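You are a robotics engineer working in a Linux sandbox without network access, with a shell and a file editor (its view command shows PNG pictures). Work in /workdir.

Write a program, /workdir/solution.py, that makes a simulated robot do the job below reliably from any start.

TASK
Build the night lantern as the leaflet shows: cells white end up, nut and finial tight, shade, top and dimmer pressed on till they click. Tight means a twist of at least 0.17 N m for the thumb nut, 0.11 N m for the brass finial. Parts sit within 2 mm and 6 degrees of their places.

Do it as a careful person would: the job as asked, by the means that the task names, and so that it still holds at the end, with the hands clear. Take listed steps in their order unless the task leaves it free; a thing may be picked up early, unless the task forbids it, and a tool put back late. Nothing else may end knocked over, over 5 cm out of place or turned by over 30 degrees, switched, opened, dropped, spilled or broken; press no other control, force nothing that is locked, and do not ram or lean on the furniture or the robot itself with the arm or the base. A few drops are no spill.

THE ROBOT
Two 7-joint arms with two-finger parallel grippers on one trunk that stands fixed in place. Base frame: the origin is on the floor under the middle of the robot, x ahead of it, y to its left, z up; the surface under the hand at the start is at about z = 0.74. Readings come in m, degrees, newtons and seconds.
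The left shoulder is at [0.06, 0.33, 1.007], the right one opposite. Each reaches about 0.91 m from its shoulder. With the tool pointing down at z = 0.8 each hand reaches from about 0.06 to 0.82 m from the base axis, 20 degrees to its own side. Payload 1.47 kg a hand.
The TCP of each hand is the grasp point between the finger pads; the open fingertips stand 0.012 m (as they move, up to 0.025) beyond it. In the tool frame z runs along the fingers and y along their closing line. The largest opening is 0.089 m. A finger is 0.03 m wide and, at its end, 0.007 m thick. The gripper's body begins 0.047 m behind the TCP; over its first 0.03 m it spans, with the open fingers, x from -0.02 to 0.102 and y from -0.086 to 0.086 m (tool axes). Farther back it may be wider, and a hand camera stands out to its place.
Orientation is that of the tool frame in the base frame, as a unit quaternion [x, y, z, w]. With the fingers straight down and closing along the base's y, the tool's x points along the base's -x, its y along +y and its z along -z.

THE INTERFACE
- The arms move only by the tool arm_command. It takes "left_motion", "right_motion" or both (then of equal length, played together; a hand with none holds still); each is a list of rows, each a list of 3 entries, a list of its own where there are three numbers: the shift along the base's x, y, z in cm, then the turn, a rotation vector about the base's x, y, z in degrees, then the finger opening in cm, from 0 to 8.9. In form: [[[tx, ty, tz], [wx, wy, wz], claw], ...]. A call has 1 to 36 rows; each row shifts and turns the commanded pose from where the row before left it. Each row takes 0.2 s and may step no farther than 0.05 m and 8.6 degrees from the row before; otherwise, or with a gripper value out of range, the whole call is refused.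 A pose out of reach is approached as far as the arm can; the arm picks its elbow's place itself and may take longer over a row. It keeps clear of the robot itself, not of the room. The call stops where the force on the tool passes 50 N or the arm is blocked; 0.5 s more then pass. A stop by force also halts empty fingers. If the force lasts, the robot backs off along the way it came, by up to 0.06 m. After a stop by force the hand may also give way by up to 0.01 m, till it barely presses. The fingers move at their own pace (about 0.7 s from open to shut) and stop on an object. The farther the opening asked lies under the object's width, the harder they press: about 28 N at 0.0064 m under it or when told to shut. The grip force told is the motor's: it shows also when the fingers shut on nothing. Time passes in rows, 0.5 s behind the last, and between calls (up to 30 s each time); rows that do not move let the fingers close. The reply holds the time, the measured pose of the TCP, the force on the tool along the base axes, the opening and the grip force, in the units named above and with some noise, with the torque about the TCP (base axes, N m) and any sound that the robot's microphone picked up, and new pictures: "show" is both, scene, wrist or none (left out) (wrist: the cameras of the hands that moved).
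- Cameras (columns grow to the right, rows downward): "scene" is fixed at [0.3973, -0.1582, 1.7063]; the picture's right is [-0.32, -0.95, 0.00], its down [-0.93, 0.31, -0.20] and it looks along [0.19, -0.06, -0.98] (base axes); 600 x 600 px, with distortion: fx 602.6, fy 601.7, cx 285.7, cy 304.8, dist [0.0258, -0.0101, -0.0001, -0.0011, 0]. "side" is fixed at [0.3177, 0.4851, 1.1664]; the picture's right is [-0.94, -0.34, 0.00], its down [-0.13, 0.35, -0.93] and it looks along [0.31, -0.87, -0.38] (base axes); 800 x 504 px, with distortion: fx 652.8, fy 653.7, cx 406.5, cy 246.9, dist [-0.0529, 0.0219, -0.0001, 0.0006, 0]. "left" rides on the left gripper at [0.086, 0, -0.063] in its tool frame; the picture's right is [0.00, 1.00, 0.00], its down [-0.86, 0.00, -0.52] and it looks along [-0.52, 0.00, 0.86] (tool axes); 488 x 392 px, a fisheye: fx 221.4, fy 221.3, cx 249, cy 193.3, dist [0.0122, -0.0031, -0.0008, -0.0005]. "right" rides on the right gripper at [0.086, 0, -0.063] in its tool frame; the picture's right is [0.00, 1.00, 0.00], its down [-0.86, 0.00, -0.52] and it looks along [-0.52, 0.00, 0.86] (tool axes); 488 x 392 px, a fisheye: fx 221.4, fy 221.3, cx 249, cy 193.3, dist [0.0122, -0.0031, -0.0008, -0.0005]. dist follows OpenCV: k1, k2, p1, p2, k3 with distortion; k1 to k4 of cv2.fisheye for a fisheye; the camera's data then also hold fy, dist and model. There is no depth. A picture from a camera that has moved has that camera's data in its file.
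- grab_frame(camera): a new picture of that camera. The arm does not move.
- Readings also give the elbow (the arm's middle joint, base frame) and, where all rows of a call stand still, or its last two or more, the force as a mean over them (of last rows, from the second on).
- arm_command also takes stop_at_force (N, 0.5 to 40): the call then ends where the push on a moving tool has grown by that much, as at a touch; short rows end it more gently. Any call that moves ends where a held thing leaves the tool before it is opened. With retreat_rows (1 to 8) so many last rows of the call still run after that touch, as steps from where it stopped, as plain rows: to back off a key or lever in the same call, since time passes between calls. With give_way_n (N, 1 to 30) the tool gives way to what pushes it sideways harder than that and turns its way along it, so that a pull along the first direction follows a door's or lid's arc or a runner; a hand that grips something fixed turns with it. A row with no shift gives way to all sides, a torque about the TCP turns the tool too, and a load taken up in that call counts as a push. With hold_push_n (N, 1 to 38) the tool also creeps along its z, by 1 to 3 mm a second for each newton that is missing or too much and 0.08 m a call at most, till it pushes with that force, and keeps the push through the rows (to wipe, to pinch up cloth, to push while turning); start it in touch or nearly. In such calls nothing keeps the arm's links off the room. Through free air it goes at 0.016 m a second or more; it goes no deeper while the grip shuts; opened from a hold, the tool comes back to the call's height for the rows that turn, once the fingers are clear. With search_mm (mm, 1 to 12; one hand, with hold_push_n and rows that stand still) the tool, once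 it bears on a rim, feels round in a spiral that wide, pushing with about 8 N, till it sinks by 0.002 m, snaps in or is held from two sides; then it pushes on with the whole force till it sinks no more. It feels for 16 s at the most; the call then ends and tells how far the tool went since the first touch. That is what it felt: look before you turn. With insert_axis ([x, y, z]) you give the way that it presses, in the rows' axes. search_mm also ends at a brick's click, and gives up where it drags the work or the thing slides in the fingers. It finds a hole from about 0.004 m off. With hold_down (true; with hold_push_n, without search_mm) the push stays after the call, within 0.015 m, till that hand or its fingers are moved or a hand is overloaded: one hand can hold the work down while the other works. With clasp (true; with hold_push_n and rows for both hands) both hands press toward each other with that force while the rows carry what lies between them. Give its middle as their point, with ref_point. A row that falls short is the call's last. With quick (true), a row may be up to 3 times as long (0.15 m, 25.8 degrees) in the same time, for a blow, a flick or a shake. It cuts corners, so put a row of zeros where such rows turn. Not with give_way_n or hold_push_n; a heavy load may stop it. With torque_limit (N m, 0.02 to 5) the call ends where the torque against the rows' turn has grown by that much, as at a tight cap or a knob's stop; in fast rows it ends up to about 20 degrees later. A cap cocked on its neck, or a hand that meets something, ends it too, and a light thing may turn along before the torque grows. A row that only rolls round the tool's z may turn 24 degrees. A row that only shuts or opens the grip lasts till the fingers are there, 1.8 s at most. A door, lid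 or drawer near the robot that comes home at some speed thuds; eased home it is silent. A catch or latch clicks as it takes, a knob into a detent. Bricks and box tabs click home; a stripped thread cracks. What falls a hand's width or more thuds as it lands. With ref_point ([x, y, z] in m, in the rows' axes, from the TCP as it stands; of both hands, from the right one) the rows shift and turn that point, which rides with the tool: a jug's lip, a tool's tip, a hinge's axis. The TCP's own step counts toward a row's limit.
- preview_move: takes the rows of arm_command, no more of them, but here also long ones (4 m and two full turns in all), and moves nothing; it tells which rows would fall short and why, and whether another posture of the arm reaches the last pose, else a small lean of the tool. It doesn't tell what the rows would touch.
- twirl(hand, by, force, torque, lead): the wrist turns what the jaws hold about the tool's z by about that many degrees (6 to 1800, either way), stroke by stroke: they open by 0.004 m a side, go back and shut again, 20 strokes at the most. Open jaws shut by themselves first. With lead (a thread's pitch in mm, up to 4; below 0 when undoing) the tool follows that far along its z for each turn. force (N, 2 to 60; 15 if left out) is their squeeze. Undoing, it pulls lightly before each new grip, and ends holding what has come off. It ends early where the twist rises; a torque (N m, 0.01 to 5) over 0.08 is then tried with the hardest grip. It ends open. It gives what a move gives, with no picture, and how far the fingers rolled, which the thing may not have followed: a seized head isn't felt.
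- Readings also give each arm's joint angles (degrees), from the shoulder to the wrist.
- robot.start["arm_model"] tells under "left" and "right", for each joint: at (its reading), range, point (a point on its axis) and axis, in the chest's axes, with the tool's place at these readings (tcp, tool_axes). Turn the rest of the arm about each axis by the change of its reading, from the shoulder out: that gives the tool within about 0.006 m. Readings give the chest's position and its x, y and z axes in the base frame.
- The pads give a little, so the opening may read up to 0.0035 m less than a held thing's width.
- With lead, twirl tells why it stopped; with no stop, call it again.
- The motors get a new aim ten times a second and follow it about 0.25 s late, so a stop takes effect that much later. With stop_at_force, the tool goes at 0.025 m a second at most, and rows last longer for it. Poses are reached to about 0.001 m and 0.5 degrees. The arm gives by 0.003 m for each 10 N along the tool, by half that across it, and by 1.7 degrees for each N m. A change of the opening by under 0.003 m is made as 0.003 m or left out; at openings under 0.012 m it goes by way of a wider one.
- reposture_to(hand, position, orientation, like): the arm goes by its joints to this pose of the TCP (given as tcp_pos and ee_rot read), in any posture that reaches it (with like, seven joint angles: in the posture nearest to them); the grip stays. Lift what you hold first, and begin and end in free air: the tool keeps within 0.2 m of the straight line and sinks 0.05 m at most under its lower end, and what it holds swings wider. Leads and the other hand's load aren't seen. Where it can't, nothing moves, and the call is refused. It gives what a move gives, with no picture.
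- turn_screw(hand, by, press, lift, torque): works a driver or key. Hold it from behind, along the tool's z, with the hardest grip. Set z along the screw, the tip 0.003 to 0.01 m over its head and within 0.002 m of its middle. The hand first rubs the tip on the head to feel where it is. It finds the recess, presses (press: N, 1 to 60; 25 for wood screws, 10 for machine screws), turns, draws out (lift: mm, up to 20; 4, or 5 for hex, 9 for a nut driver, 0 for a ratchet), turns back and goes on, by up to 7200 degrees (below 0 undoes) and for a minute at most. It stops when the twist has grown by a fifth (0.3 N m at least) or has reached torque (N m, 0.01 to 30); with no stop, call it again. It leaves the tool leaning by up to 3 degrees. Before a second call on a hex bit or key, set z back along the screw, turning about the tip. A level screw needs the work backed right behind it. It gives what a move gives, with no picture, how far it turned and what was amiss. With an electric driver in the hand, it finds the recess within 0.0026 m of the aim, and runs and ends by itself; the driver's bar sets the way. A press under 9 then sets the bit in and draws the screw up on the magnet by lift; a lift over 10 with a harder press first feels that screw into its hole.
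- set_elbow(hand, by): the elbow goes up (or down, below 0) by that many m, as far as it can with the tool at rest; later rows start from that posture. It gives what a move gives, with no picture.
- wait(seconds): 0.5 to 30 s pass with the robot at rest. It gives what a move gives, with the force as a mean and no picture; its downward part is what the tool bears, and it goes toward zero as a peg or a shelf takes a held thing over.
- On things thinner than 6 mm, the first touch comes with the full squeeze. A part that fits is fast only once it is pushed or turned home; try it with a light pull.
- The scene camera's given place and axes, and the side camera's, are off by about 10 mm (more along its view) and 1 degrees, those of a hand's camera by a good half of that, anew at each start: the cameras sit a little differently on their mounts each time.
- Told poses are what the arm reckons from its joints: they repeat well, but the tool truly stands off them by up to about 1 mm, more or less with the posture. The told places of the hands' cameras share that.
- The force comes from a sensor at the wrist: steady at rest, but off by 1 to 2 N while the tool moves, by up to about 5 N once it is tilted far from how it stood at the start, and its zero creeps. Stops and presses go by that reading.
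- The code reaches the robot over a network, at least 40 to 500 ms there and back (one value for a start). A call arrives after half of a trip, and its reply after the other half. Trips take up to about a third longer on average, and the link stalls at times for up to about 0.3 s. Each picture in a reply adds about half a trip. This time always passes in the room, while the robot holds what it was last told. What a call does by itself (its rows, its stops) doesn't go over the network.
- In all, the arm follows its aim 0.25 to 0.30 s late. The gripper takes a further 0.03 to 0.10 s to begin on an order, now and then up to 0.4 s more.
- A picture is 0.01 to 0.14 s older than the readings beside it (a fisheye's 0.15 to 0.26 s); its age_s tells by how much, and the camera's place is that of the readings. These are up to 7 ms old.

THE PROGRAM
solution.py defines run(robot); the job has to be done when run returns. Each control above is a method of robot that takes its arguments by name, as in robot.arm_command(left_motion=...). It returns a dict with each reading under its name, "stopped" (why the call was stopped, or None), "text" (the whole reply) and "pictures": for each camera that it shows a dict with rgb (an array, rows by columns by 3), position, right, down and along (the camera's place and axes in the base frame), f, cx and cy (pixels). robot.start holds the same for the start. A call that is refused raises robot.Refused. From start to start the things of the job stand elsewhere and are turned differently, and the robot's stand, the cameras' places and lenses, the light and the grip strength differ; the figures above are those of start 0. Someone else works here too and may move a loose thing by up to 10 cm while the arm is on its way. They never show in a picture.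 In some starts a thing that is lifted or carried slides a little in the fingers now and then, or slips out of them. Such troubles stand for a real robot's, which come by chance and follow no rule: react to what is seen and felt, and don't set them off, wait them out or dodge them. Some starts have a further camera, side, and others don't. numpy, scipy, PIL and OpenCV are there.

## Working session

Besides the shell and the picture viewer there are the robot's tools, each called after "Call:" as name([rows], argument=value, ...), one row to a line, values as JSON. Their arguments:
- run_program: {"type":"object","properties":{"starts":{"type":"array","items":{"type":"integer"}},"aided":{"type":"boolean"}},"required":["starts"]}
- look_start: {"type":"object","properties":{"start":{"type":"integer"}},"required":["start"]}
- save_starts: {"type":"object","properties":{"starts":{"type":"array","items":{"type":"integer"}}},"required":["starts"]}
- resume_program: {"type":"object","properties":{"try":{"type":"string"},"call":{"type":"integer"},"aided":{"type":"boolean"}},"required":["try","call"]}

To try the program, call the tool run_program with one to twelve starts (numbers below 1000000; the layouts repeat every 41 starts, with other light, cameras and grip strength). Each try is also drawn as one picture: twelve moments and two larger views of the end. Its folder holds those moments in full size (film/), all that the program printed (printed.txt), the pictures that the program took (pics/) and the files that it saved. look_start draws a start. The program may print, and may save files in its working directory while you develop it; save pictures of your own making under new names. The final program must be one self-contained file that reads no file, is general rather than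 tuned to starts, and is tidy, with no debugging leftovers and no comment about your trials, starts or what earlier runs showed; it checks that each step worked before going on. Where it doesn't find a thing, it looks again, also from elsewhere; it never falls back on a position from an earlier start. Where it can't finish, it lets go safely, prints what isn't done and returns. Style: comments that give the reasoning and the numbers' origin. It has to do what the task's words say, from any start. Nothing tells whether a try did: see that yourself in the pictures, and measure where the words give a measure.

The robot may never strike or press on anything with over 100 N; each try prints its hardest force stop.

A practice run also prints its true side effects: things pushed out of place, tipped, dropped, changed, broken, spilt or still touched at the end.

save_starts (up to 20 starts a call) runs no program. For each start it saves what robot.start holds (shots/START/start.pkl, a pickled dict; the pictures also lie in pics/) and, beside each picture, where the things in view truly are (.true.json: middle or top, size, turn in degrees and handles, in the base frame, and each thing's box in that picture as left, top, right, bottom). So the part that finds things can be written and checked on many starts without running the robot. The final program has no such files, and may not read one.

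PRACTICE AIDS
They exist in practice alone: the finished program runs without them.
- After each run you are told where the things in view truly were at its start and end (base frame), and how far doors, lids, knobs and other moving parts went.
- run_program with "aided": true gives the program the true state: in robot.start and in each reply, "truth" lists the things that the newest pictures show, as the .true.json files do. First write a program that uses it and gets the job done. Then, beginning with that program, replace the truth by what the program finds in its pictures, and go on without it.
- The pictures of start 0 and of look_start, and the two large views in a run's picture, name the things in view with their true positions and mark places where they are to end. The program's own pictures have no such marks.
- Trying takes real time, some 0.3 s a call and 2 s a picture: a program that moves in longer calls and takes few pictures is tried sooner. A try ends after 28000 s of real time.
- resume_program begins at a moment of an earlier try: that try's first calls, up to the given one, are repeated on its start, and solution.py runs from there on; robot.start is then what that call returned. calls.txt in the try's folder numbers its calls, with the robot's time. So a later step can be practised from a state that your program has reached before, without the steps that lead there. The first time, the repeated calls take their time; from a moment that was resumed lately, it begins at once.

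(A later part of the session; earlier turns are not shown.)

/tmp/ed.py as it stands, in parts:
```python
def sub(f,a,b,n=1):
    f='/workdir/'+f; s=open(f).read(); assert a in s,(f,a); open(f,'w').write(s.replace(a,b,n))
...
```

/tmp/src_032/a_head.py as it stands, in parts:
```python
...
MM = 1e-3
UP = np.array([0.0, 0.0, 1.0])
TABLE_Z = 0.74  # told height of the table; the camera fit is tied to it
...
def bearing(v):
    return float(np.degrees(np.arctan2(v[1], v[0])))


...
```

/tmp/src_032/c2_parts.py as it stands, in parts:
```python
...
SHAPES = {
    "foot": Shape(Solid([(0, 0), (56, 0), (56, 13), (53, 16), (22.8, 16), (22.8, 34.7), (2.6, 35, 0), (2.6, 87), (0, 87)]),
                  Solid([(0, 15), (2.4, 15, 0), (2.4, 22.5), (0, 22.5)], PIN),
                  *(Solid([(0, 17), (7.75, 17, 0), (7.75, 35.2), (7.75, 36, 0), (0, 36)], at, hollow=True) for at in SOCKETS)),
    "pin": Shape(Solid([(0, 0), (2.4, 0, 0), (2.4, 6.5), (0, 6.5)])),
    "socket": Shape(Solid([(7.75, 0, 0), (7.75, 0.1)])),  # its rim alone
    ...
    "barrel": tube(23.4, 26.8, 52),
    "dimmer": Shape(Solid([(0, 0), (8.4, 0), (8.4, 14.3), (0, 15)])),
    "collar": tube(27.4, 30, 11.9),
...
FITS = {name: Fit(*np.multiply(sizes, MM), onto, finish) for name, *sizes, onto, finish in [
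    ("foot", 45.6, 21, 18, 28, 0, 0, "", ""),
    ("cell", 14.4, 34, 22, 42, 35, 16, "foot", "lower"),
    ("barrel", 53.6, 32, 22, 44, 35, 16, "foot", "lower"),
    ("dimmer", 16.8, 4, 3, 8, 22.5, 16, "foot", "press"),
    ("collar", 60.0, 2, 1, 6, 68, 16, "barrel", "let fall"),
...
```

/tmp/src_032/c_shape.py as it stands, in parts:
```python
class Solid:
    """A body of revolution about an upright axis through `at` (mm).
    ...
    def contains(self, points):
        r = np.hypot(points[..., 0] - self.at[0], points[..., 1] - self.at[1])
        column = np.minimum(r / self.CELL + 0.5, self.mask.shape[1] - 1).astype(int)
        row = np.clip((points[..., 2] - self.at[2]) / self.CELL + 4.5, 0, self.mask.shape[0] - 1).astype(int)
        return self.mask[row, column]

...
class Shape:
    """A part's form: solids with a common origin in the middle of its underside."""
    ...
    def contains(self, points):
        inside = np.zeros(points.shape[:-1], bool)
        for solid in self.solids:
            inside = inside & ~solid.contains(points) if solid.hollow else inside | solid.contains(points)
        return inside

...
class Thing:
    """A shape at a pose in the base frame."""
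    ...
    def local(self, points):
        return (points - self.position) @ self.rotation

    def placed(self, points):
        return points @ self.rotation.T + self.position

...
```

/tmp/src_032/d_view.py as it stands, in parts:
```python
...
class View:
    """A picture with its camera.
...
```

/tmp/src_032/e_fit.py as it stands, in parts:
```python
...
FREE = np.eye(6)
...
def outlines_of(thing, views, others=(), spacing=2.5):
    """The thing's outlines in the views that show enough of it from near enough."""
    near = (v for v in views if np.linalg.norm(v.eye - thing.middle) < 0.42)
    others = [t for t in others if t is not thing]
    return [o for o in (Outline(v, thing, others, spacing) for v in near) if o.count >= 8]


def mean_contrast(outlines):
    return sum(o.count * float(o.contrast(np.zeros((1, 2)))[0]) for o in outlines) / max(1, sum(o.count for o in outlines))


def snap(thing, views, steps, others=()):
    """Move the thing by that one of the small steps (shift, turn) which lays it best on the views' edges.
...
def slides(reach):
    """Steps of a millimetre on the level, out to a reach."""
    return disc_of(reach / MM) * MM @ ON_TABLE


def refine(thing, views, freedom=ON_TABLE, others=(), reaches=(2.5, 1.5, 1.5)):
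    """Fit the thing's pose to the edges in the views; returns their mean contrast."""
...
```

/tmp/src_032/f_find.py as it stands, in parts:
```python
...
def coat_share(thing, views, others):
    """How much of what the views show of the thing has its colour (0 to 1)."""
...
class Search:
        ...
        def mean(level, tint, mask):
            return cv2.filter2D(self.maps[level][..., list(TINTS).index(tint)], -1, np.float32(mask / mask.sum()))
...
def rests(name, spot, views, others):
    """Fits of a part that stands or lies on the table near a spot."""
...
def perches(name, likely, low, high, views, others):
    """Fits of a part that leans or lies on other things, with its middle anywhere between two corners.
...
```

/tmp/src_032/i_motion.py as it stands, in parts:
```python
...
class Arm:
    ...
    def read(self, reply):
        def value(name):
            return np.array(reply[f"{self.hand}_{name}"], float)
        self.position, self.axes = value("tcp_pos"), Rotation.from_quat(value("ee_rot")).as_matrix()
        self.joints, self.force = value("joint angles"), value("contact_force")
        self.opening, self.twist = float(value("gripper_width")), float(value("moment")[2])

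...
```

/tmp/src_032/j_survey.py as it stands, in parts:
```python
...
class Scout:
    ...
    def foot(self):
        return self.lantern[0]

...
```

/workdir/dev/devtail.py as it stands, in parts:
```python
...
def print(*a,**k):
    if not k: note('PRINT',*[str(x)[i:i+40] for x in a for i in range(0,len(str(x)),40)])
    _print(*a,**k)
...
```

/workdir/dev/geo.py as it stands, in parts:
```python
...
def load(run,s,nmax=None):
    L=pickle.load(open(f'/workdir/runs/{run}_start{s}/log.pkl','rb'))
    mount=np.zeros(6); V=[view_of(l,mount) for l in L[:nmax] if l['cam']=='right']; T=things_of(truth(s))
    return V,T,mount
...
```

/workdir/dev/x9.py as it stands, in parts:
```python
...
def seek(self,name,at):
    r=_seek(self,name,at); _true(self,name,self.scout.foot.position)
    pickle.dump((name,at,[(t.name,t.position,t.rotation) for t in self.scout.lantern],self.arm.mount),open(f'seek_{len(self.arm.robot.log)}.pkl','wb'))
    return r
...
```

View /workdir/view/a.png

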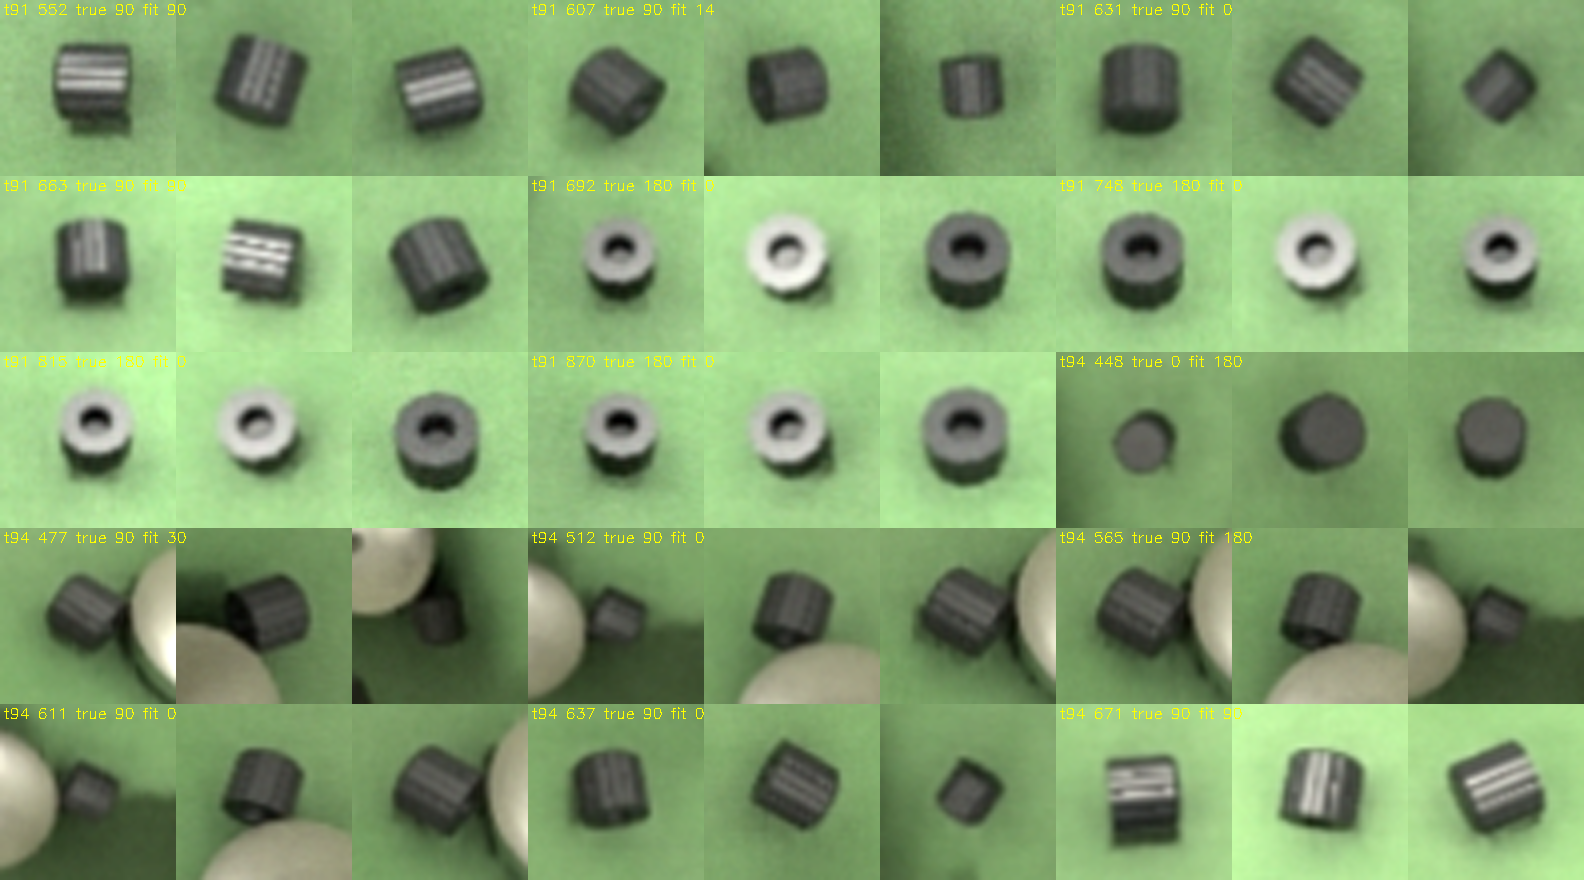

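```bash
cd /workdir; export OMP_NUM_THREADS=1 OPENBLAS_NUM_THREADS=1; cat > /tmp/t7.py <<'E'
import sys; sys.path.insert(0,'/workdir/dev')
from lib import *
E=pickle.load(open('/tmp/dim.pkl','rb'))
for shape in ([(0,0),(8.4,0),(8.4,14.3),(0,15)],[(3,0),(8.4,0),(8.4,14.3),(0,15),(0,7,0),(3,7,0)],[(3,0),(8.3,0),(8.3,15),(0,15),(0,7,0),(3,7,0)]):
  SHAPES['dimmer']=Shape(Solid(shape)); print(shape)
  for run,n,mount,pics,v,fit in E:
    views=[View(p,mount,h) for p,h in pics]; spot=np.r_[np.array(v[:2])*MM+[0.003,-0.002],TABLE_Z]; best={}
    for part in rests('dimmer',spot,views,[]):
        o=outlines_of(part,views); m=mean_contrast(o); c=coat_share(part,views,[]); N=sum(x.count for x in o)
        k=round(part.tilt); best[k]=max(best.get(k,(0,)),(round(m*c**.5*N,1),round(m,2),round(c,2),N,round(bearing(part.axis))))
    print(run[-3:],n,v[3:],best)
E
python3 /tmp/t7.py
```

```text
[(0, 0), (8.4, 0), (8.4, 14.3), (0, 15)]
t91 552 [90.0, 102.0] {0: (24.8, 0.21, 0.68, 143, 0), 90: (29.1, 0.27, 0.53, 148, -168), 180: (25.3, 0.21, 0.68, 143, 0)}
t91 607 [90.0, -146.0] {0: (24.9, 0.24, 0.68, 126, 0), 90: (35.6, 0.38, 0.51, 130, -57), 180: (23.0, 0.22, 0.67, 125, 0)}
t91 631 [90.0, -15.0] {0: (27.4, 0.26, 0.68, 130, 0), 90: (29.4, 0.33, 0.44, 132, -106), 180: (26.7, 0.25, 0.68, 129, 0)}
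t91 663 [90.0, -136.0] {0: (22.4, 0.2, 0.64, 140, 0), 90: (30.2, 0.32, 0.43, 142, 133), 180: (21.8, 0.19, 0.64, 141, 0)}
t91 692 [180.0, -169.0] {0: (38.5, 0.34, 0.67, 139, 0), 90: (18.9, 0.18, 0.57, 141, 121), 180: (40.5, 0.36, 0.67, 139, 0)}
t91 748 [180.0, 179.0] {0: (37.6, 0.33, 0.66, 140, 0), 90: (21.1, 0.2, 0.55, 141, 106), 180: (37.2, 0.33, 0.66, 139, 0)}
t91 815 [180.0, -15.0] {0: (36.6, 0.33, 0.65, 137, 0), 90: (17.9, 0.18, 0.52, 141, 99), 180: (36.7, 0.33, 0.65, 138, 0)}
t91 870 [180.0, -86.0] {0: (35.6, 0.33, 0.63, 137, 0), 90: (18.4, 0.18, 0.54, 140, 126), 180: (35.2, 0.32, 0.63, 138, 0)}
t94 448 [0.0, -63.0] {0: (41.3, 0.45, 0.59, 120, 0), 90: (15.0, 0.18, 0.48, 122, -54), 180: (42.7, 0.47, 0.59, 120, 0)}
t94 477 [90.0, 33.0] {0: (19.6, 0.22, 0.62, 114, 0), 90: (19.0, 0.24, 0.46, 114, -57), 180: (19.5, 0.22, 0.62, 114, 0)}
t94 512 [90.0, 33.0] {0: (26.5, 0.27, 0.7, 119, 0), 90: (22.9, 0.24, 0.6, 121, -58), 180: (25.7, 0.26, 0.7, 118, 0)}
t94 565 [90.0, 33.0] {0: (26.2, 0.26, 0.71, 119, 0), 90: (23.7, 0.25, 0.64, 119, -57), 180: (26.9, 0.27, 0.71, 118, 0)}
t94 611 [90.0, 33.0] {0: (25.6, 0.25, 0.72, 119, 0), 90: (24.8, 0.25, 0.66, 121, -57), 180: (25.9, 0.26, 0.73, 118, 0)}
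t94 637 [90.0, -10.0] {0: (25.8, 0.27, 0.64, 119, 0), 90: (27.9, 0.35, 0.43, 121, -100), 180: (23.4, 0.25, 0.64, 117, 0)}
t94 671 [90.0, 135.0] {0: (25.5, 0.22, 0.65, 141, 0), 90: (28.5, 0.28, 0.49, 146, 45), 180: (25.2, 0.22, 0.65, 140, 0)}
[(3, 0), (8.4, 0), (8.4, 14.3), (0, 15), (0, 7, 0), (3, 7, 0)]
t91 552 [90.0, 102.0] {0: (24.8, 0.21, 0.68, 143, 0), 90: (32.4, 0.27, 0.5, 172, -168), 180: (28.2, 0.18, 0.78, 179, 0)}
t91 607 [90.0, -146.0] {0: (24.9, 0.24, 0.68, 126, 0), 90: (35.8, 0.32, 0.46, 166, -56), 180: (28.3, 0.2, 0.76, 161, 0)}
t91 631 [90.0, -15.0] {0: (27.4, 0.26, 0.68, 130, 0), 90: (33.6, 0.3, 0.45, 168, -106), 180: (32.6, 0.22, 0.78, 165, 0)}
t91 663 [90.0, -136.0] {0: (22.4, 0.2, 0.64, 140, 0), 90: (32.7, 0.3, 0.43, 166, 133), 180: (25.4, 0.17, 0.75, 177, 0)}
t91 692 [180.0, -169.0] {0: (38.5, 0.34, 0.67, 139, 0), 90: (20.8, 0.16, 0.61, 166, 154), 180: (50.2, 0.32, 0.79, 175, 0)}
t91 748 [180.0, 179.0] {0: (37.6, 0.33, 0.66, 140, 0), 90: (22.8, 0.19, 0.54, 164, 109), 180: (46.5, 0.3, 0.78, 175, 0)}
t91 815 [180.0, -15.0] {0: (36.6, 0.33, 0.65, 137, 0), 90: (18.9, 0.16, 0.55, 165, 124), 180: (46.7, 0.31, 0.77, 174, 0)}
t91 870 [180.0, -86.0] {0: (35.6, 0.33, 0.63, 137, 0), 90: (19.6, 0.17, 0.52, 164, 124), 180: (45.4, 0.3, 0.76, 174, 0)}
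t94 448 [0.0, -63.0] {0: (41.3, 0.45, 0.59, 120, 0), 90: (22.7, 0.21, 0.44, 160, -24), 180: (49.3, 0.37, 0.73, 156, 0)}
t94 477 [90.0, 33.0] {0: (19.6, 0.22, 0.62, 114, 0), 90: (21.2, 0.21, 0.43, 151, -144), 180: (24.0, 0.19, 0.7, 150, 0)}
t94 512 [90.0, 33.0] {0: (26.5, 0.27, 0.7, 119, 0), 90: (25.8, 0.22, 0.59, 155, -55), 180: (30.3, 0.22, 0.77, 154, 0)}
t94 565 [90.0, 33.0] {0: (26.2, 0.26, 0.71, 119, 0), 90: (26.1, 0.21, 0.61, 155, -55), 180: (30.0, 0.22, 0.78, 154, 0)}
t94 611 [90.0, 33.0] {0: (25.6, 0.25, 0.72, 119, 0), 90: (26.8, 0.22, 0.62, 157, -57), 180: (29.2, 0.21, 0.79, 154, 0)}
t94 637 [90.0, -10.0] {0: (25.8, 0.27, 0.64, 119, 0), 90: (29.5, 0.29, 0.42, 157, -99), 180: (26.1, 0.2, 0.74, 153, 0)}
t94 671 [90.0, 135.0] {0: (25.5, 0.22, 0.65, 141, 0), 90: (31.2, 0.26, 0.49, 170, 45), 180: (27.3, 0.18, 0.77, 176, 0)}
[(3, 0), (8.3, 0), (8.3, 15), (0, 15), (0, 7, 0), (3, 7, 0)]
t91 552 [90.0, 102.0] {0: (23.1, 0.2, 0.65, 145, 0), 90: (34.5, 0.3, 0.45, 172, -169), 180: (25.6, 0.16, 0.74, 182, 0)}
t91 607 [90.0, -146.0] {0: (23.1, 0.23, 0.62, 126, 0), 90: (35.7, 0.32, 0.45, 164, -56), 180: (26.6, 0.19, 0.71, 162, 0)}
t91 631 [90.0, -15.0] {0: (26.3, 0.25, 0.63, 133, 0), 90: (34.4, 0.31, 0.42, 171, -106), 180: (20.7, 0.16, 0.56, 169, 0)}
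t91 663 [90.0, -136.0] {0: (22.4, 0.21, 0.6, 141, 0), 90: (32.8, 0.3, 0.42, 168, 132), 180: (24.1, 0.16, 0.71, 177, 0)}
t91 692 [180.0, -169.0] {0: (39.1, 0.35, 0.64, 138, 0), 90: (20.8, 0.18, 0.56, 153, -71), 180: (48.9, 0.32, 0.76, 175, 0)}
t91 748 [180.0, 179.0] {0: (38.0, 0.34, 0.63, 141, 0), 90: (23.7, 0.19, 0.55, 167, 109), 180: (50.2, 0.33, 0.75, 177, 0)}
t91 815 [180.0, -15.0] {0: (37.2, 0.33, 0.62, 143, 0), 90: (20.3, 0.17, 0.55, 157, -62), 180: (48.6, 0.32, 0.74, 179, 0)}
t91 870 [180.0, -86.0] {0: (35.6, 0.32, 0.61, 142, 0), 90: (20.4, 0.17, 0.53, 167, 125), 180: (45.6, 0.3, 0.73, 178, 0)}
t94 448 [0.0, -63.0] {0: (39.6, 0.45, 0.53, 121, 0), 90: (22.1, 0.21, 0.44, 160, -20), 180: (48.5, 0.38, 0.67, 157, 0)}
t94 477 [90.0, 33.0] {0: (18.9, 0.21, 0.58, 117, 0), 90: (21.1, 0.21, 0.42, 154, -148), 180: (24.2, 0.2, 0.65, 153, 0)}
t94 512 [90.0, 33.0] {0: (25.5, 0.26, 0.65, 121, 0), 90: (22.8, 0.22, 0.44, 157, -146), 180: (29.5, 0.22, 0.73, 156, 0)}
t94 565 [90.0, 33.0] {0: (25.6, 0.26, 0.67, 121, 0), 90: (23.3, 0.22, 0.47, 157, -144), 180: (28.2, 0.21, 0.74, 156, 0)}
t94 611 [90.0, 33.0] {0: (24.6, 0.25, 0.68, 121, 0), 90: (24.4, 0.23, 0.46, 158, -149), 180: (28.2, 0.21, 0.75, 156, 0)}
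t94 637 [90.0, -10.0] {0: (24.4, 0.26, 0.59, 120, 0), 90: (29.4, 0.29, 0.41, 158, -99), 180: (26.1, 0.2, 0.71, 156, 0)}
t94 671 [90.0, 135.0] {0: (22.8, 0.2, 0.64, 141, 0), 90: (33.4, 0.29, 0.48, 167, 44), 180: (28.7, 0.19, 0.73, 179, 0)}
```

```bash
cd /workdir; export OMP_NUM_THREADS=1 OPENBLAS_NUM_THREADS=1; cat > /tmp/t8.py <<'E'
import sys; sys.path.insert(0,'/workdir/dev')
from lib import *
E=pickle.load(open('/tmp/dim.pkl','rb'))
for run,n,mount,pics,v,fit in E:
    if v[3]==90: continue
    views=[View(p,mount,h) for p,h in pics]; spot=np.r_[np.array(v[:2])*MM,TABLE_Z]
    part=Thing('dimmer',spot); snap(part,views,slides(4*MM)); refine(part,views)
    out=[]
    for r in (2.2,2.6,3,3.4,3.8,4.5,6,8,8.4):
        t=Thing('dimmer',part.position+UP*0.015,shape=Shape(Solid([(r,0,0),(r,0.1)])))
        out.append(round(mean_contrast(outlines_of(t,views)),2))
    print(run[-3:],n,v[3:],out)
E
python3 /tmp/t8.py; cat /tmp/t4.py; python3 -c "
import pickle,collections
D=pickle.load(open('/tmp/exam.pkl','rb')); print(len(D),[type(x) for x in D[0]])"
```

```text
t91 692 [180.0, -169.0] [0.03, 0.09, 0.19, 0.32, 0.43, 0.5, 0.23, 0.44, 0.43]
t91 748 [180.0, 179.0] [0.02, 0.13, 0.23, 0.31, 0.39, 0.52, 0.19, 0.42, 0.4]
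t91 815 [180.0, -15.0] [0.0, 0.14, 0.23, 0.31, 0.4, 0.55, 0.18, 0.42, 0.41]
t91 870 [180.0, -86.0] [0.07, 0.17, 0.24, 0.29, 0.37, 0.48, 0.19, 0.39, 0.36]
t94 448 [0.0, -63.0] [0.08, 0.08, 0.07, 0.06, 0.06, 0.11, 0.38, 0.39, 0.38]
import sys; sys.path.insert(0,'/workdir/dev')
from lib import *
from scipy.ndimage import binary_dilation
import time
exec(open('/tmp/perch.py').read())
D=pickle.load(open('/tmp/exam.pkl','rb'))
for d in D[int(sys.argv[1])::2]:
    name=d['name']; views=[View(p,d['mount'],h) for p,h in d['pics']]; spot=np.r_[d['mid'][:2],.74]
    fits=[]
    for tilt in (0, *RESTS.get(name, ())):
        part = resting(name, spot, tilt, 0)
        turns = np.arange(0, 360, np.degrees(2 * MM / part.bound)) if tilt % 180 else [0]
        poses = [resting(name, spot, tilt, toward) for toward in turns]
        poses.sort(key=lambda pose: -snap(pose, views, slides(8 * MM), []))
        best=[]
        for pose in poses[:4]:
            c=refine(pose, views, ON_TABLE_TURNING, []); n=sum(o.count for o in outlines_of(pose,views))
            best.append((c*coat_share(pose,views,[])**.5,n,tilt))
        fits.append(max(best))
    s=f"{d['run']} {d['call']} {name} {d['tilt']}: "
    for e in (0,.5,1):
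        r=sorted([(m*n**e,t) for m,n,t in fits],reverse=True); s+=f" e{e}: {r[0][1]} /{r[1][1]} {r[1][0]/r[0][0]:.2f};"
    t=time.time(); f=perches(name,spot+[-.016,-.016,0.004],spot+[.016,.016,.04],d['mid'],views,[]); res=[]
    for _,p in f[:10]:
        c=refine(p,views,np.eye(6),[],reaches=(4,2.5,1.5,1.5)); n=sum(o.count for o in outlines_of(p,views)); m=c*coat_share(p,views,[])**.5
        res.append((m*n**.5,m,p))
    _,m,p=max(res,key=lambda r:r[0])
    print(s,f"| free {p.tilt:.0f} {(p.middle-d['mid'])/MM} {m:.2f} vs {d['merit']} {time.time()-t:.0f}s",flush=True)
47 [<class 'str'>, <class 'str'>, <class 'str'>, <class 'str'>, <class 'str'>, <class 'str'>, <class 'str'>, <class 'str'>, <class 'str'>]
```

```bash
cd /workdir; export OMP_NUM_THREADS=1 OPENBLAS_NUM_THREADS=1; python3 - <<'E'
exec(open('/tmp/ed.py').read())
sub('src/c2_parts.py','"dimmer": Shape(Solid([(0, 0), (8.4, 0), (8.4, 14.3), (0, 15)])),','"dimmer": Shape(Solid([(4.4, 0), (8.4, 0), (8.4, 14.3), (0, 15), (0, 5, 0), (3, 5, 0)])),')
E
cat > /tmp/t9.py <<'E'
import sys; sys.path.insert(0,'/workdir/dev')
from lib import *
import time,collections
k=int(sys.argv[1]); out=[]
def rec(part,views,others,kind):
    o=outlines_of(part,views,others); pts=part.placed(part.shape.faces)
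    ov=np.any([t.shape.contains(t.local(pts)) for t in others]+[pts[:,2]<TABLE_Z-MM],0).mean()
    return dict(kind=kind,m=mean_contrast(o),N=sum(x.count for x in o),coat=coat_share(part,views,others),ov=ov,tilt=part.tilt,b=bearing(part.axis),mid=part.middle)
jobs=[];seen=collections.Counter()
for run,n,name,at,lan,mount,pics,v in pickle.load(open('/tmp/seek.pkl','rb')):
    key=(run,name,round(v[0]/10),round(v[1]/10)); seen[key]+=1
    if seen[key]<=(2 if name in('shade','top') else 1): jobs.append(('seek',run,n,name,at,lan,mount,pics,v))
for run,n,mount,pics,v,fit in pickle.load(open('/tmp/dim.pkl','rb')): jobs.append(('exam',run,n,'dimmer',None,None,mount,pics,v))
for d in pickle.load(open('/tmp/exam.pkl','rb'))[::2]: jobs.append(('exam',d['run'],d['call'],d['name'],None,None,d['mount'],d['pics'],[*d['mid']/MM,d['tilt']]))
print(len(jobs),flush=True)
for kind,run,n,name,at,lan,mount,pics,v in jobs[k::2]:
    views=[View(p,mount,h) for p,h in pics]
    if kind=='seek':
        lantern=[Thing(*t) for t in lan]; foot=lantern[0]; fit=FITS[name]; guide=next(t for t in lantern if t.name==fit.onto)
        part=Thing(name,np.r_[guide.placed(at*MM)[:2],TABLE_Z+fit.seat]); entry=part.middle+UP*(fit.entry-fit.seat)
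        snap(part,views,np.arange(-2*MM,fit.entry-fit.seat+4*MM,MM)[:,None]*FREE[2],lantern); snap(part,views,slides(4*MM),lantern); refine(part,views,FREE[:3],lantern)
        reach=(foot.shape.radius-part.shape.radius)*np.array([1,1,0]); highest=max(t.position[2]+t.shape.height for t in lantern)-TABLE_Z+part.bound+4*MM
        c=[rec(part,views,lantern,'s')]+[rec(p,views,lantern,'p') for p in perches(name,entry,foot.position-reach+UP*0.02,foot.position+reach+UP*highest,views,lantern)]
        true=foot.position+np.array(v[:3])*MM
    else:
        true=np.array(v[:3])*MM; spot=np.r_[true[:2]+[0.003,-0.002],TABLE_Z]; size=Thing(name,spot).bound
        c=[rec(p,views,[],'s') for p in rests(name,spot,views,[])]+[rec(p,views,[],'p') for p in perches(name,spot+UP*size,spot-[.02,.02,0],spot+[.02,.02,2*size],views,[])]
    out.append((kind,run,n,name,true,v[3],c)); pickle.dump(out,open(f'/tmp/cand{k}.pkl','wb'))
print('done')
E
(python3 /tmp/t9.py 0 > /tmp/t9a.txt 2>&1 &); (python3 /tmp/t9.py 1 > /tmp/t9b.txt 2>&1 &); for s in 85 92; do echo "=== $s"; grep -n -E "INDUCE|on lantern|true|examine|MOUNT|set down|grip|PRINT|press" runs/032_start$s/notes.txt | awk 'f||/INDUCE/{f=1;print}' | grep -v "grip \(nut\|finial\).* 0 2[345]" | cut -c1-120; done
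```

```text
=== 85
91:234 432 INDUCE nut 3.0 5.49
92:235 436 PRINT nut: the nut slipped out of the fingers
95:262 485 on lantern nut False [ 7.87  1.13 87.89] 61.67 9.39 0.2
96:262 485    true [ 6.71  1.47 88.  ] 62 111.0
97:262 485 MOUNT nut
98:287 538 PRINT nut: the nut is not to be seen
101:312 588 on lantern nut False [ 7.81  1.04 88.09] 62.35 9.7 0.2
102:312 588    true [ 6.79  1.43 88.  ] 62 111.0
103:312 588 MOUNT nut
105:318 610 grip nut 8 25 23.2
108:328 631 set down nut 37.47 0.3 0.89
109:340 650 examine nut [ 598.28 -156.13  748.  ] 0.0 0.0 0.29
110:340 650    true [ 598. -157.  748.] 0 67.0
158:440 853 MOUNT filter
160:447 869 grip filter 15 0 37.6
163:455 883 INDUCE filter 1.5 -21.92
164:456 887 PRINT filter: the filter slipped out of the fi ngers
168:484 949 on lantern filter True [ 0.25 -0.3  93.7 ] 0.0 0.0 0.33
169:484 949    true [-0.56 -0.69 94.  ] 0 164.0
170:484 949 MOUNT shade
172:490 973 grip shade -75 0 48.4
175:496 983 INDUCE shade 5.0 111.17
176:497 987 PRINT shade: the shade slipped out of the fing ers
180:524 1048 on lantern shade False [-3.13  4.53 78.72] 22.35 -58.51 0.11
181:524 1048    true [-12.47 106.38  26.  ] 180 -50.0
182:524 1048 MOUNT shade
183:534 1102 examine shade [ 508.32 -201.01  766.  ] 180.0 -0.76 0.43
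184:534 1102    true [ 508. -201.  766.] 180 -50.0
186:544 1149 grip shade 60 35 52.4
189:554 1171 set down shade 64.41 80.5 26.63
190:569 1197 examine shade [ 506.81 -144.83  765.36] 93.5 -120.08 0.37
191:569 1197    true [ 506. -145.  765.] 94 149.0
193:576 1238 grip shade -121 35 49.1
196:588 1265 set down shade 58.69 0.32 0.43
197:600 1289 examine shade [ 521.12 -121.91  766.  ] 0.0 0.0 0.4
198:600 1289    true [ 521. -122.  766.] 0 -49.0
200:607 1329 grip shade 75 0 48.1
205:617 1352 press 12 0.8 [-4.2  0.6 11.3] 1
206:618 1354 press 18 -0.6 [-7.1  1.4 16.3] 2
207:621 1359 MOUNT top
209:627 1373 grip top -45 0 50.0
212:632 1382 INDUCE top 3.0 19.97
213:633 1386 PRINT top: the top slipped out of the fingers
217:663 1452 on lantern top True [  3.97   0.06 139.67] 0.0 0.0 0.27
218:663 1452    true [  2.14  -0.4  142.  ] 12 -145.0
219:668 1479 grip top 150 0 50.0
220:669 1481 press 12 3.37 [-3.7  0.1 11.8] 2
221:670 1484 press 18 3.17 [-4.1 -1.3 17.3] 2
222:671 1486 press 24 -0.23 [-6.2 -2.8 22.9] 2
223:672 1488 press 30 -0.53 [-9.7 -1.2 30. ] 2
225:683 1505 PRINT top: it did not click
229:693 1530 set down top 0.08 0.2 -0.03
230:702 1549 examine top [ 601.23 -148.47  753.  ] 0.0 0.0 0.36
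231:702 1549    true [ 600. -149.  753.] 0 -176.0
232:702 1549 MOUNT top
234:709 1586 grip top -120 0 50.0
239:718 1610 press 12 -0.5 [-4.6  1.1 12.3] 3
240:721 1614 MOUNT finial
247:737 1654 INDUCE finial 1.5 70.13
248:738 1658 PRINT finial: the finial slipped out of the fi ngers
252:770 1725 on lantern finial True [  0.29  -0.85 160.85] 0.0 0.0 0.31
253:770 1725    true [ -0.04  -1.14 161.  ] 0 -94.0
271:829 1874 press 12 -1.0 [-5.6  7.8 12.3] 3
283:851 1909 PRINT []
=== 92
81:230 515 INDUCE nut 8.0 -150.67
82:231 519 PRINT nut: the nut slipped out of the fingers
85:258 577 on lantern nut False [-13.46  -5.44  85.21] 11.76 -154.5 0.26
86:258 577    true [-13.46  -5.61  86.  ] 10 -90.0
87:258 577 MOUNT nut
89:264 600 grip nut -139 15 25.2
92:273 622 set down nut -3.08 0.25 -0.18
93:283 648 examine nut [413.64 -73.18 748.  ] 0.0 0.0 0.26
94:283 648    true [414. -74. 748.] 0 64.0
145:386 875 MOUNT filter
147:393 891 grip filter 30 0 37.2
150:399 902 INDUCE filter 5.0 8.21
151:400 906 PRINT filter: the filter slipped out of the fi ngers
155:428 976 on lantern filter True [-0.51 -1.2  92.98] 0.0 0.0 0.3
156:428 976    true [ 0.05 -1.11 94.  ] 0 -81.0
157:428 976 MOUNT shade
159:434 1002 grip shade -165 0 48.8
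162:440 1014 INDUCE shade 1.5 157.26
163:441 1018 PRINT shade: the shade slipped out of the fing ers
167:468 1088 on lantern shade True [ -1.76  -0.68 103.62] 0.0 0.0 0.27
168:468 1088    true [ -2.23  -0.88 104.  ] 0 60.0
169:472 1122 grip shade 150 0 48.8
170:473 1124 press 12 0.42 [-4.5 -0.3 11.7] 1
171:474 1127 press 18 -0.68 [-7.2 -0.8 17.8] 2
172:477 1132 MOUNT top
174:485 1157 grip top -165 0 49.6
177:490 1166 INDUCE top 12.0 37.73
178:491 1170 PRINT top: the top slipped out of the fingers
182:519 1237 on lantern top False [ -0.69   0.93 123.92] 155.4 -91.11 0.13
183:519 1237    true [174.89 160.12  13.  ] 155 7.0
184:519 1237 MOUNT top
185:525 1264 examine top [743.96  17.41 752.62] 152.0 41.79 0.41
186:525 1264    true [744.  17. 753.] 155 7.0
188:533 1298 grip top 144 35 48.0
189:536 1304 PRINT top: the top slipped out of the fingers
193:562 1371 on lantern top False [ -0.75  -0.21 116.79] 177.77 54.91 0.13
194:562 1371    true [-217.43  117.34   13.  ] 0 45.0
195:562 1371 MOUNT top
196:571 1409 examine top [352.12 -26.2  748.53] 177.25 -60.27 0.34
197:571 1409    true [352. -26. 753.] 0 45.0
199:581 1449 grip top -120 35 50.0
208:607 1510 set down top 59.17 84.58 24.92
209:621 1543 examine top [392.77  -1.89 751.6 ] 160.99 -27.73 0.35
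210:621 1543    true [395.  -2. 753.] 155 167.0
212:628 1574 grip top -17 35 49.6
217:644 1616 set down top 58.88 67.21 20.48
218:656 1652 examine top [429.52  17.26 750.9 ] 155.98 -141.67 0.14
219:656 1652    true [442.  17. 753.] 0 166.0
222:666 1693 grip top -139 35 50.0
225:676 1719 set down top 64.53 56.47 23.86
226:688 1749 examine top [438.75  -0.54 751.72] 123.51 109.09 0.08
227:688 1749    true [439. -14. 753.] 155 -42.0
228:688 1749 PRINT top: the top is not to be seen
232:712 1822 on lantern top False [ -0.94  -0.27 116.05] 177.09 -47.61 0.15
233:712 1822    true [-130.06  129.76   13.  ] 155 -42.0
234:712 1822 MOUNT top
235:723 1856 examine top [437.95 -12.83 752.62] 152.0 111.37 0.32
236:723 1856    true [439. -14. 753.] 155 -42.0
238:731 1889 grip top 113 35 50.0
243:747 1930 set down top 58.43 58.48 19.3
244:758 1954 examine top [441.87  14.55 746.66] 167.25 59.59 0.21
245:758 1954    true [437.  12. 753.] 0 -48.0
247:764 1982 grip top 60 35 50.0
250:774 2005 set down top 57.84 74.16 23.52
251:787 2039 examine top [441.21  11.59 765.53] 89.37 -14.34 0.15
252:787 2039    true [441.  12. 765.] 90 76.0
255:795 2076 grip top -14 35 50.0
258:806 2101 set down top 54.42 0.08 4.24
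259:818 2125 examine top [427.76  14.66 753.  ] 0.0 0.0 0.35
260:818 2125    true [427.  14. 753.] 0 175.0
262:825 2154 grip top 60 0 49.6
266:832 2173 PRINT top: it has slid in the fingers
270:844 2204 set down top -0.36 0.15 0.31
271:859 2236 examine top [438.3  -33.44 753.  ] 0.0 0.0 0.34
272:859 2236    true [438. -34. 753.] 0 -153.0
273:859 2236 MOUNT top
275:866 2264 grip top -150 0 50.0
280:876 2292 press 12 -0.3 [-6.1 -1.9 11.4] 3
281:879 2297 MOUNT finial
288:897 2340 INDUCE finial 8.0 70.45
289:898 2345 PRINT finial: the finial slipped out of the fi ngers
293:929 2419 on lantern finial False [-11.22  32.2  144.89] 25.42 177.9 0.01
294:929 2419    true [-67.85 146.39  12.  ] 74 5.0
295:929 2419 MOUNT finial
296:937 2450 examine finial [500.59   4.2  751.94] 77.0 -79.32 0.17
297:937 2450    true [501.   4. 752.] 74 5.0
299:944 2492 grip finial -79 15 24.8
302:954 2515 set down finial 61.92 0.19 0.12
303:966 2540 examine finial [498.7   17.59 754.1 ] 0.0 0.0 0.32
304:966 2540    true [499.  17. 754.] 0 7.0
332:1054 2772 PRINT []
```

```bash
cd /workdir; export OMP_NUM_THREADS=1 OPENBLAS_NUM_THREADS=1; for i in $(seq 50); do grep -q done /tmp/t9a.txt && grep -q done /tmp/t9b.txt && break; sleep 8; done; cat /tmp/t9a.txt /tmp/t9b.txt; cat > /tmp/t10.py <<'E'
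import pickle,numpy as np
C=pickle.load(open('/tmp/cand0.pkl','rb'))+pickle.load(open('/tmp/cand1.pkl','rb')); C.sort(key=lambda c:(c[0],c[3],c[1],c[2]))
for kind,run,n,name,true,tilt,c in C:
    if kind!='seek': continue
    sc=lambda r:r['m']*r['N']*r['coat']**.5*(0.8 if r['kind']=='p' else 1)
    b=max(c,key=sc); ok=[r for r in c if r['kind']=='s' or r['ov']<0.06]; b2=max(ok,key=sc)
    f=lambda r:f"{r['kind']} tilt {r['tilt']:.0f} err {np.linalg.norm(r['mid']-true)*1000:.0f} merit {r['m']*r['coat']**.5:.2f} ov {r['ov']:.2f}"
    print(run[-8:],n,name,'true tilt',tilt,'|',f(b),'|' ,f(b2) if b2 is not b else '')
for b0,p in ((0,.5),(0,.25),(0.05,.25),(0.1,.5),(0.1,.25),(0.1,0),(0.15,.25),(0.15,0)):
    bad=[];marg=[]
    for kind,run,n,name,true,tilt,c in C:
        if kind!='exam': continue
        sc=lambda r:(r['m']-b0)*r['N']*r['coat']**p
        s=[r for r in c if r['kind']=='s']; good=[r for r in s if abs(r['tilt']-tilt)<8]; oth=[r for r in s if abs(r['tilt']-tilt)>=8]
        if not good or not oth: continue
        ratio=max(map(sc,oth))/max(map(sc,good))
        if ratio>0.88: bad.append(f'{name}{n}:{tilt:.0f}>{max(oth,key=sc)["tilt"]:.0f} {ratio:.2f}')
    print(b0,p,len(bad),bad)
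E
python3 /tmp/t10.py
```

```text
90
done
90
done
_start91 444 barrel true tilt 90.0 | p tilt 37 err 161 merit 0.10 ov 0.27 | s tilt 0 err 155 merit 0.07 ov 0.04
_start92 115 barrel true tilt 0.0 | s tilt 0 err 232 merit 0.06 ov 0.00 | 
_start94 394 barrel true tilt 0.0 | s tilt 0 err 2 merit 0.33 ov 0.04 | 
_start82 101 cell true tilt 0.0 | p tilt 0 err 1 merit 0.28 ov 0.00 | 
_start89 105 cell true tilt 0.0 | p tilt 35 err 205 merit 0.06 ov 0.00 | 
_start91 62 cell true tilt 0.0 | p tilt 39 err 112 merit 0.05 ov 0.00 | 
_start91 156 cell true tilt 0.0 | p tilt 36 err 34 merit 0.07 ov 0.11 | p tilt 25 err 24 merit 0.06 ov 0.05
_start94 61 cell true tilt 107.0 | p tilt 35 err 86 merit 0.08 ov 0.00 | 
_start94 135 cell true tilt 90.0 | p tilt 35 err 121 merit 0.09 ov 0.00 | 
_start91 118 cell true tilt 124.0 | s tilt 0 err 58 merit 0.06 ov 0.00 | 
_start91 264 cell true tilt 0.0 | p tilt 35 err 15 merit 0.06 ov 0.10 | s tilt 0 err 21 merit 0.03 ov 0.00
_start91 305 cell true tilt 0.0 | p tilt 23 err 21 merit 0.07 ov 0.08 | s tilt 0 err 21 merit 0.03 ov 0.00
_start94 61 cell true tilt 90.0 | p tilt 35 err 92 merit 0.08 ov 0.00 | 
_start94 200 cell true tilt 0.0 | p tilt 89 err 36 merit 0.20 ov 0.00 | 
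_start94 237 cell true tilt 0.0 | p tilt 87 err 46 merit 0.21 ov 0.04 | 
_start86 196 collar true tilt 0.0 | p tilt 50 err 293 merit 0.03 ov 0.00 | 
_start91 542 dimmer true tilt 90.0 | p tilt 160 err 102 merit 0.14 ov 0.36 | p tilt 119 err 122 merit 0.06 ov 0.05
_start94 437 dimmer true tilt 0.0 | p tilt 129 err 157 merit 0.09 ov 0.06 | p tilt 127 err 157 merit 0.07 ov 0.06
_start94 504 dimmer true tilt 90.0 | p tilt 128 err 193 merit 0.08 ov 0.06 | p tilt 127 err 193 merit 0.08 ov 0.06
_start94 603 dimmer true tilt 90.0 | p tilt 129 err 195 merit 0.08 ov 0.07 | p tilt 132 err 190 merit 0.07 ov 0.02
_start86 581 filter true tilt 0.0 | s tilt 0 err 1 merit 0.35 ov 0.00 | 
_start85 484 filter true tilt 0.0 | s tilt 0 err 1 merit 0.33 ov 0.00 | 
_start86 400 filter true tilt 0.0 | s tilt 0 err 1 merit 0.36 ov 0.00 | 
_start92 428 filter true tilt 0.0 | s tilt 0 err 1 merit 0.30 ov 0.00 | 
start105 428 filter true tilt 90.0 | s tilt 0 err 374 merit 0.04 ov 0.09 | 
_start85 770 finial true tilt 0.0 | s tilt 0 err 0 merit 0.31 ov 0.00 | 
_start92 929 finial true tilt 74.0 | p tilt 135 err 214 merit 0.01 ov 0.00 | 
_start85 211 nut true tilt 62.0 | p tilt 56 err 1 merit 0.19 ov 0.00 | 
_start86 311 nut true tilt 180.0 | p tilt 117 err 190 merit 0.07 ov 0.00 | 
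_start86 380 nut true tilt 90.0 | p tilt 84 err 154 merit 0.03 ov 0.00 | 
_start92 264 nut true tilt 15.0 | p tilt 16 err 1 merit 0.25 ov 0.00 | 
_start85 262 nut true tilt 62.0 | p tilt 62 err 1 merit 0.20 ov 0.00 | 
_start86 208 nut true tilt 180.0 | p tilt 133 err 268 merit 0.06 ov 0.00 | 
_start92 258 nut true tilt 10.0 | p tilt 12 err 1 merit 0.26 ov 0.01 | 
start105 244 nut true tilt 26.0 | p tilt 176 err 5 merit 0.19 ov 0.00 | 
start105 193 nut true tilt 28.0 | p tilt 26 err 1 merit 0.26 ov 0.00 | 
_start92 198 plate true tilt 0.0 | s tilt 0 err 221 merit 0.09 ov 0.04 | 
_start86 623 shade true tilt 94.0 | s tilt 0 err 477 merit 0.09 ov 0.01 | 
_start86 687 shade true tilt 94.0 | p tilt 10 err 474 merit 0.23 ov 0.23 | s tilt 0 err 477 merit 0.07 ov 0.00
_start85 524 shade true tilt 180.0 | p tilt 22 err 115 merit 0.11 ov 0.20 | s tilt 0 err 131 merit 0.07 ov 0.00
_start86 442 shade true tilt 94.0 | p tilt 171 err 224 merit 0.20 ov 0.36 | s tilt 0 err 237 merit 0.07 ov 0.05
_start86 451 shade true tilt 94.0 | p tilt 171 err 229 merit 0.23 ov 0.36 | s tilt 0 err 236 merit 0.07 ov 0.04
_start86 476 shade true tilt 94.0 | p tilt 168 err 230 merit 0.19 ov 0.31 | s tilt 0 err 237 merit 0.07 ov 0.00
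_start92 468 shade true tilt 0.0 | s tilt 0 err 1 merit 0.27 ov 0.00 | 
_start85 663 top true tilt 12.0 | p tilt 168 err 7 merit 0.25 ov 0.00 | 
_start86 580 top true tilt 26.0 | p tilt 26 err 1 merit 0.37 ov 0.00 | 
_start86 628 top true tilt 0.0 | p tilt 180 err 203 merit 0.23 ov 0.16 | p tilt 165 err 207 merit 0.15 ov 0.06
_start86 652 top true tilt 0.0 | p tilt 164 err 206 merit 0.18 ov 0.08 | s tilt 0 err 217 merit 0.14 ov 0.00
_start92 519 top true tilt 155.0 | p tilt 155 err 262 merit 0.13 ov 0.06 | p tilt 172 err 265 merit 0.12 ov 0.05
_start92 562 top true tilt 0.0 | p tilt 178 err 267 merit 0.13 ov 0.16 | p tilt 170 err 271 merit 0.10 ov 0.06
_start92 712 top true tilt 155.0 | p tilt 177 err 210 merit 0.15 ov 0.16 | p tilt 163 err 216 merit 0.09 ov 0.04
0 0.5 10 ['dimmer552:90>180 0.90', 'dimmer448:0>180 1.20', 'dimmer477:90>180 0.97', 'dimmer512:90>180 1.17', 'dimmer565:90>180 1.19', 'dimmer611:90>180 1.08', 'dimmer279:0>180 1.13', 'finial1228:77>136 0.89', 'nut117:180>48 1.17', 'nut550:0>180 0.88']
0 0.25 9 ['dimmer448:0>180 1.14', 'dimmer477:90>180 0.89', 'dimmer512:90>180 1.11', 'dimmer565:90>180 1.13', 'dimmer611:90>180 1.00', 'dimmer279:0>180 1.07', 'finial1228:77>136 0.88', 'nut117:180>48 1.16', 'nut550:0>180 0.90']
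0.05 0.25 6 ['dimmer448:0>180 1.11', 'dimmer512:90>180 1.13', 'dimmer565:90>180 1.15', 'dimmer611:90>180 0.99', 'dimmer279:0>180 1.03', 'nut117:180>48 1.42']
0.1 0.5 6 ['dimmer448:0>180 1.13', 'dimmer512:90>180 1.23', 'dimmer565:90>180 1.26', 'dimmer611:90>180 1.05', 'dimmer279:0>180 1.03', 'nut117:180>48 3.60']
0.1 0.25 6 ['dimmer448:0>180 1.07', 'dimmer512:90>180 1.17', 'dimmer565:90>180 1.18', 'dimmer611:90>180 0.98', 'dimmer279:0>180 0.97', 'nut117:180>48 3.55']
0.1 0 6 ['dimmer448:0>180 1.01', 'dimmer512:90>180 1.11', 'dimmer565:90>180 1.08', 'dimmer611:90>180 0.90', 'dimmer279:0>180 0.92', 'nut117:180>48 3.50']
0.15 0.25 6 ['cell44:90>0 9.79', 'dimmer448:0>180 1.02', 'dimmer512:90>0 1.27', 'dimmer565:90>0 1.22', 'dimmer611:90>0 1.04', 'dimmer279:0>180 0.89']
0.15 0 5 ['cell44:90>0 14.14', 'dimmer448:0>180 0.97', 'dimmer512:90>0 1.20', 'dimmer565:90>0 1.17', 'dimmer611:90>0 0.99']
```

```bash
cd /workdir; cat > /tmp/t11.py <<'E'
import pickle,numpy as np
C=pickle.load(open('/tmp/cand0.pkl','rb'))+pickle.load(open('/tmp/cand1.pkl','rb')); C.sort(key=lambda c:(c[0],c[3],c[1],c[2]))
for b0,cap in ((0.1,0.6),(0.12,0.6),(0.14,0.6),(0.12,0.5)):
    bad=[]
    for kind,run,n,name,true,tilt,c in C:
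        sc=lambda r:(r['m']-b0)*r['N']*min(1,r['coat']/cap)**.5*(0.8 if r['kind']=='p' else 1)
        s=[r for r in c if r['kind']=='s' or kind=='seek' and r['ov']<0.03]
        if kind=='seek':
            b=max(s,key=sc); err=np.linalg.norm(b['mid']-true)*1000; mer=b['m']*b['coat']**.5
            if b0==0.12 and cap==0.6 and (mer>0.1 or err<10): print('  ',name,n,tilt,b['kind'],round(b['tilt']),round(err),round(mer,2))
            continue
        good=[r for r in s if abs(r['tilt']-tilt)<8]; oth=[r for r in s if abs(r['tilt']-tilt)>=8]
        if name=='cell' and tilt==90:
            g=max(good,key=sc); rev=[r for r in good if np.cos(np.radians(r['b']-g['b']))<0]
            if rev and b0==0.12: print('   cell',n,round(g['m'],2),round(g['coat'],2),round(max(rev,key=sc)['coat'],2),round(max(map(sc,rev))/sc(g),2))
        if not good or not oth: continue
        ratio=max(map(sc,oth))/max(map(sc,good))
        if ratio>0.8 or name=='dimmer' and tilt==180: bad.append(f'{name}{n}:{tilt:.0f}>{max(oth,key=sc)["tilt"]:.0f} {ratio:.2f}')
    print(b0,cap,len(bad),bad)
E
python3 /tmp/t11.py
```

```text
0.1 0.6 12 ['dimmer692:180>0 0.71', 'dimmer748:180>0 0.74', 'dimmer815:180>0 0.73', 'dimmer870:180>0 0.75', 'dimmer448:0>180 1.03', 'dimmer477:90>0 0.82', 'dimmer512:90>180 1.11', 'dimmer565:90>180 1.13', 'dimmer611:90>180 0.92', 'dimmer279:0>180 0.94', 'finial1228:77>136 0.80', 'nut117:180>48 3.50']
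   cell 44 0.14 0.37 0.28 0.2
   cell 81 0.16 0.58 0.18 0.43
   cell 59 0.28 0.66 0.24 0.49
   cell 70 0.26 0.74 0.19 0.41
   cell 171 0.29 0.7 0.2 0.4
   barrel 394 0.0 s 0 2 0.33
   cell 101 0.0 p 0 1 0.28
   cell 200 0.0 p 89 36 0.2
   cell 237 0.0 p 63 44 0.1
   filter 581 0.0 s 0 1 0.35
   filter 484 0.0 s 0 1 0.33
   filter 400 0.0 s 0 1 0.36
   filter 428 0.0 s 0 1 0.3
   finial 770 0.0 s 0 0 0.31
   nut 211 62.0 p 56 1 0.19
   nut 264 15.0 p 16 1 0.25
   nut 262 62.0 p 62 1 0.2
   nut 258 10.0 p 12 1 0.26
   nut 244 26.0 p 24 1 0.25
   nut 193 28.0 p 26 1 0.26
   shade 468 0.0 s 0 1 0.27
   top 663 12.0 p 169 6 0.26
   top 580 26.0 p 26 1 0.37
   top 628 0.0 s 0 216 0.12
   top 652 0.0 s 0 217 0.14
0.12 0.6 10 ['dimmer692:180>0 0.70', 'dimmer748:180>0 0.73', 'dimmer815:180>0 0.73', 'dimmer870:180>0 0.75', 'dimmer448:0>180 1.01', 'dimmer477:90>0 0.82', 'dimmer512:90>0 1.17', 'dimmer565:90>180 1.15', 'dimmer611:90>0 0.93', 'dimmer279:0>180 0.91']
0.14 0.6 10 ['dimmer692:180>0 0.69', 'dimmer748:180>0 0.73', 'dimmer815:180>0 0.72', 'dimmer870:180>0 0.74', 'dimmer448:0>180 0.99', 'dimmer477:90>0 0.82', 'dimmer512:90>0 1.23', 'dimmer565:90>0 1.16', 'dimmer611:90>0 0.97', 'dimmer279:0>180 0.88']
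   cell 44 0.14 0.37 0.28 0.2
   cell 81 0.16 0.58 0.18 0.46
   cell 59 0.28 0.66 0.24 0.54
   cell 70 0.26 0.74 0.19 0.45
   cell 171 0.29 0.7 0.2 0.43
0.12 0.5 9 ['dimmer692:180>0 0.70', 'dimmer748:180>0 0.73', 'dimmer815:180>0 0.73', 'dimmer870:180>0 0.75', 'dimmer448:0>180 1.00', 'dimmer512:90>0 1.15', 'dimmer565:90>180 1.10', 'dimmer611:90>0 0.92', 'dimmer279:0>180 0.89']
```

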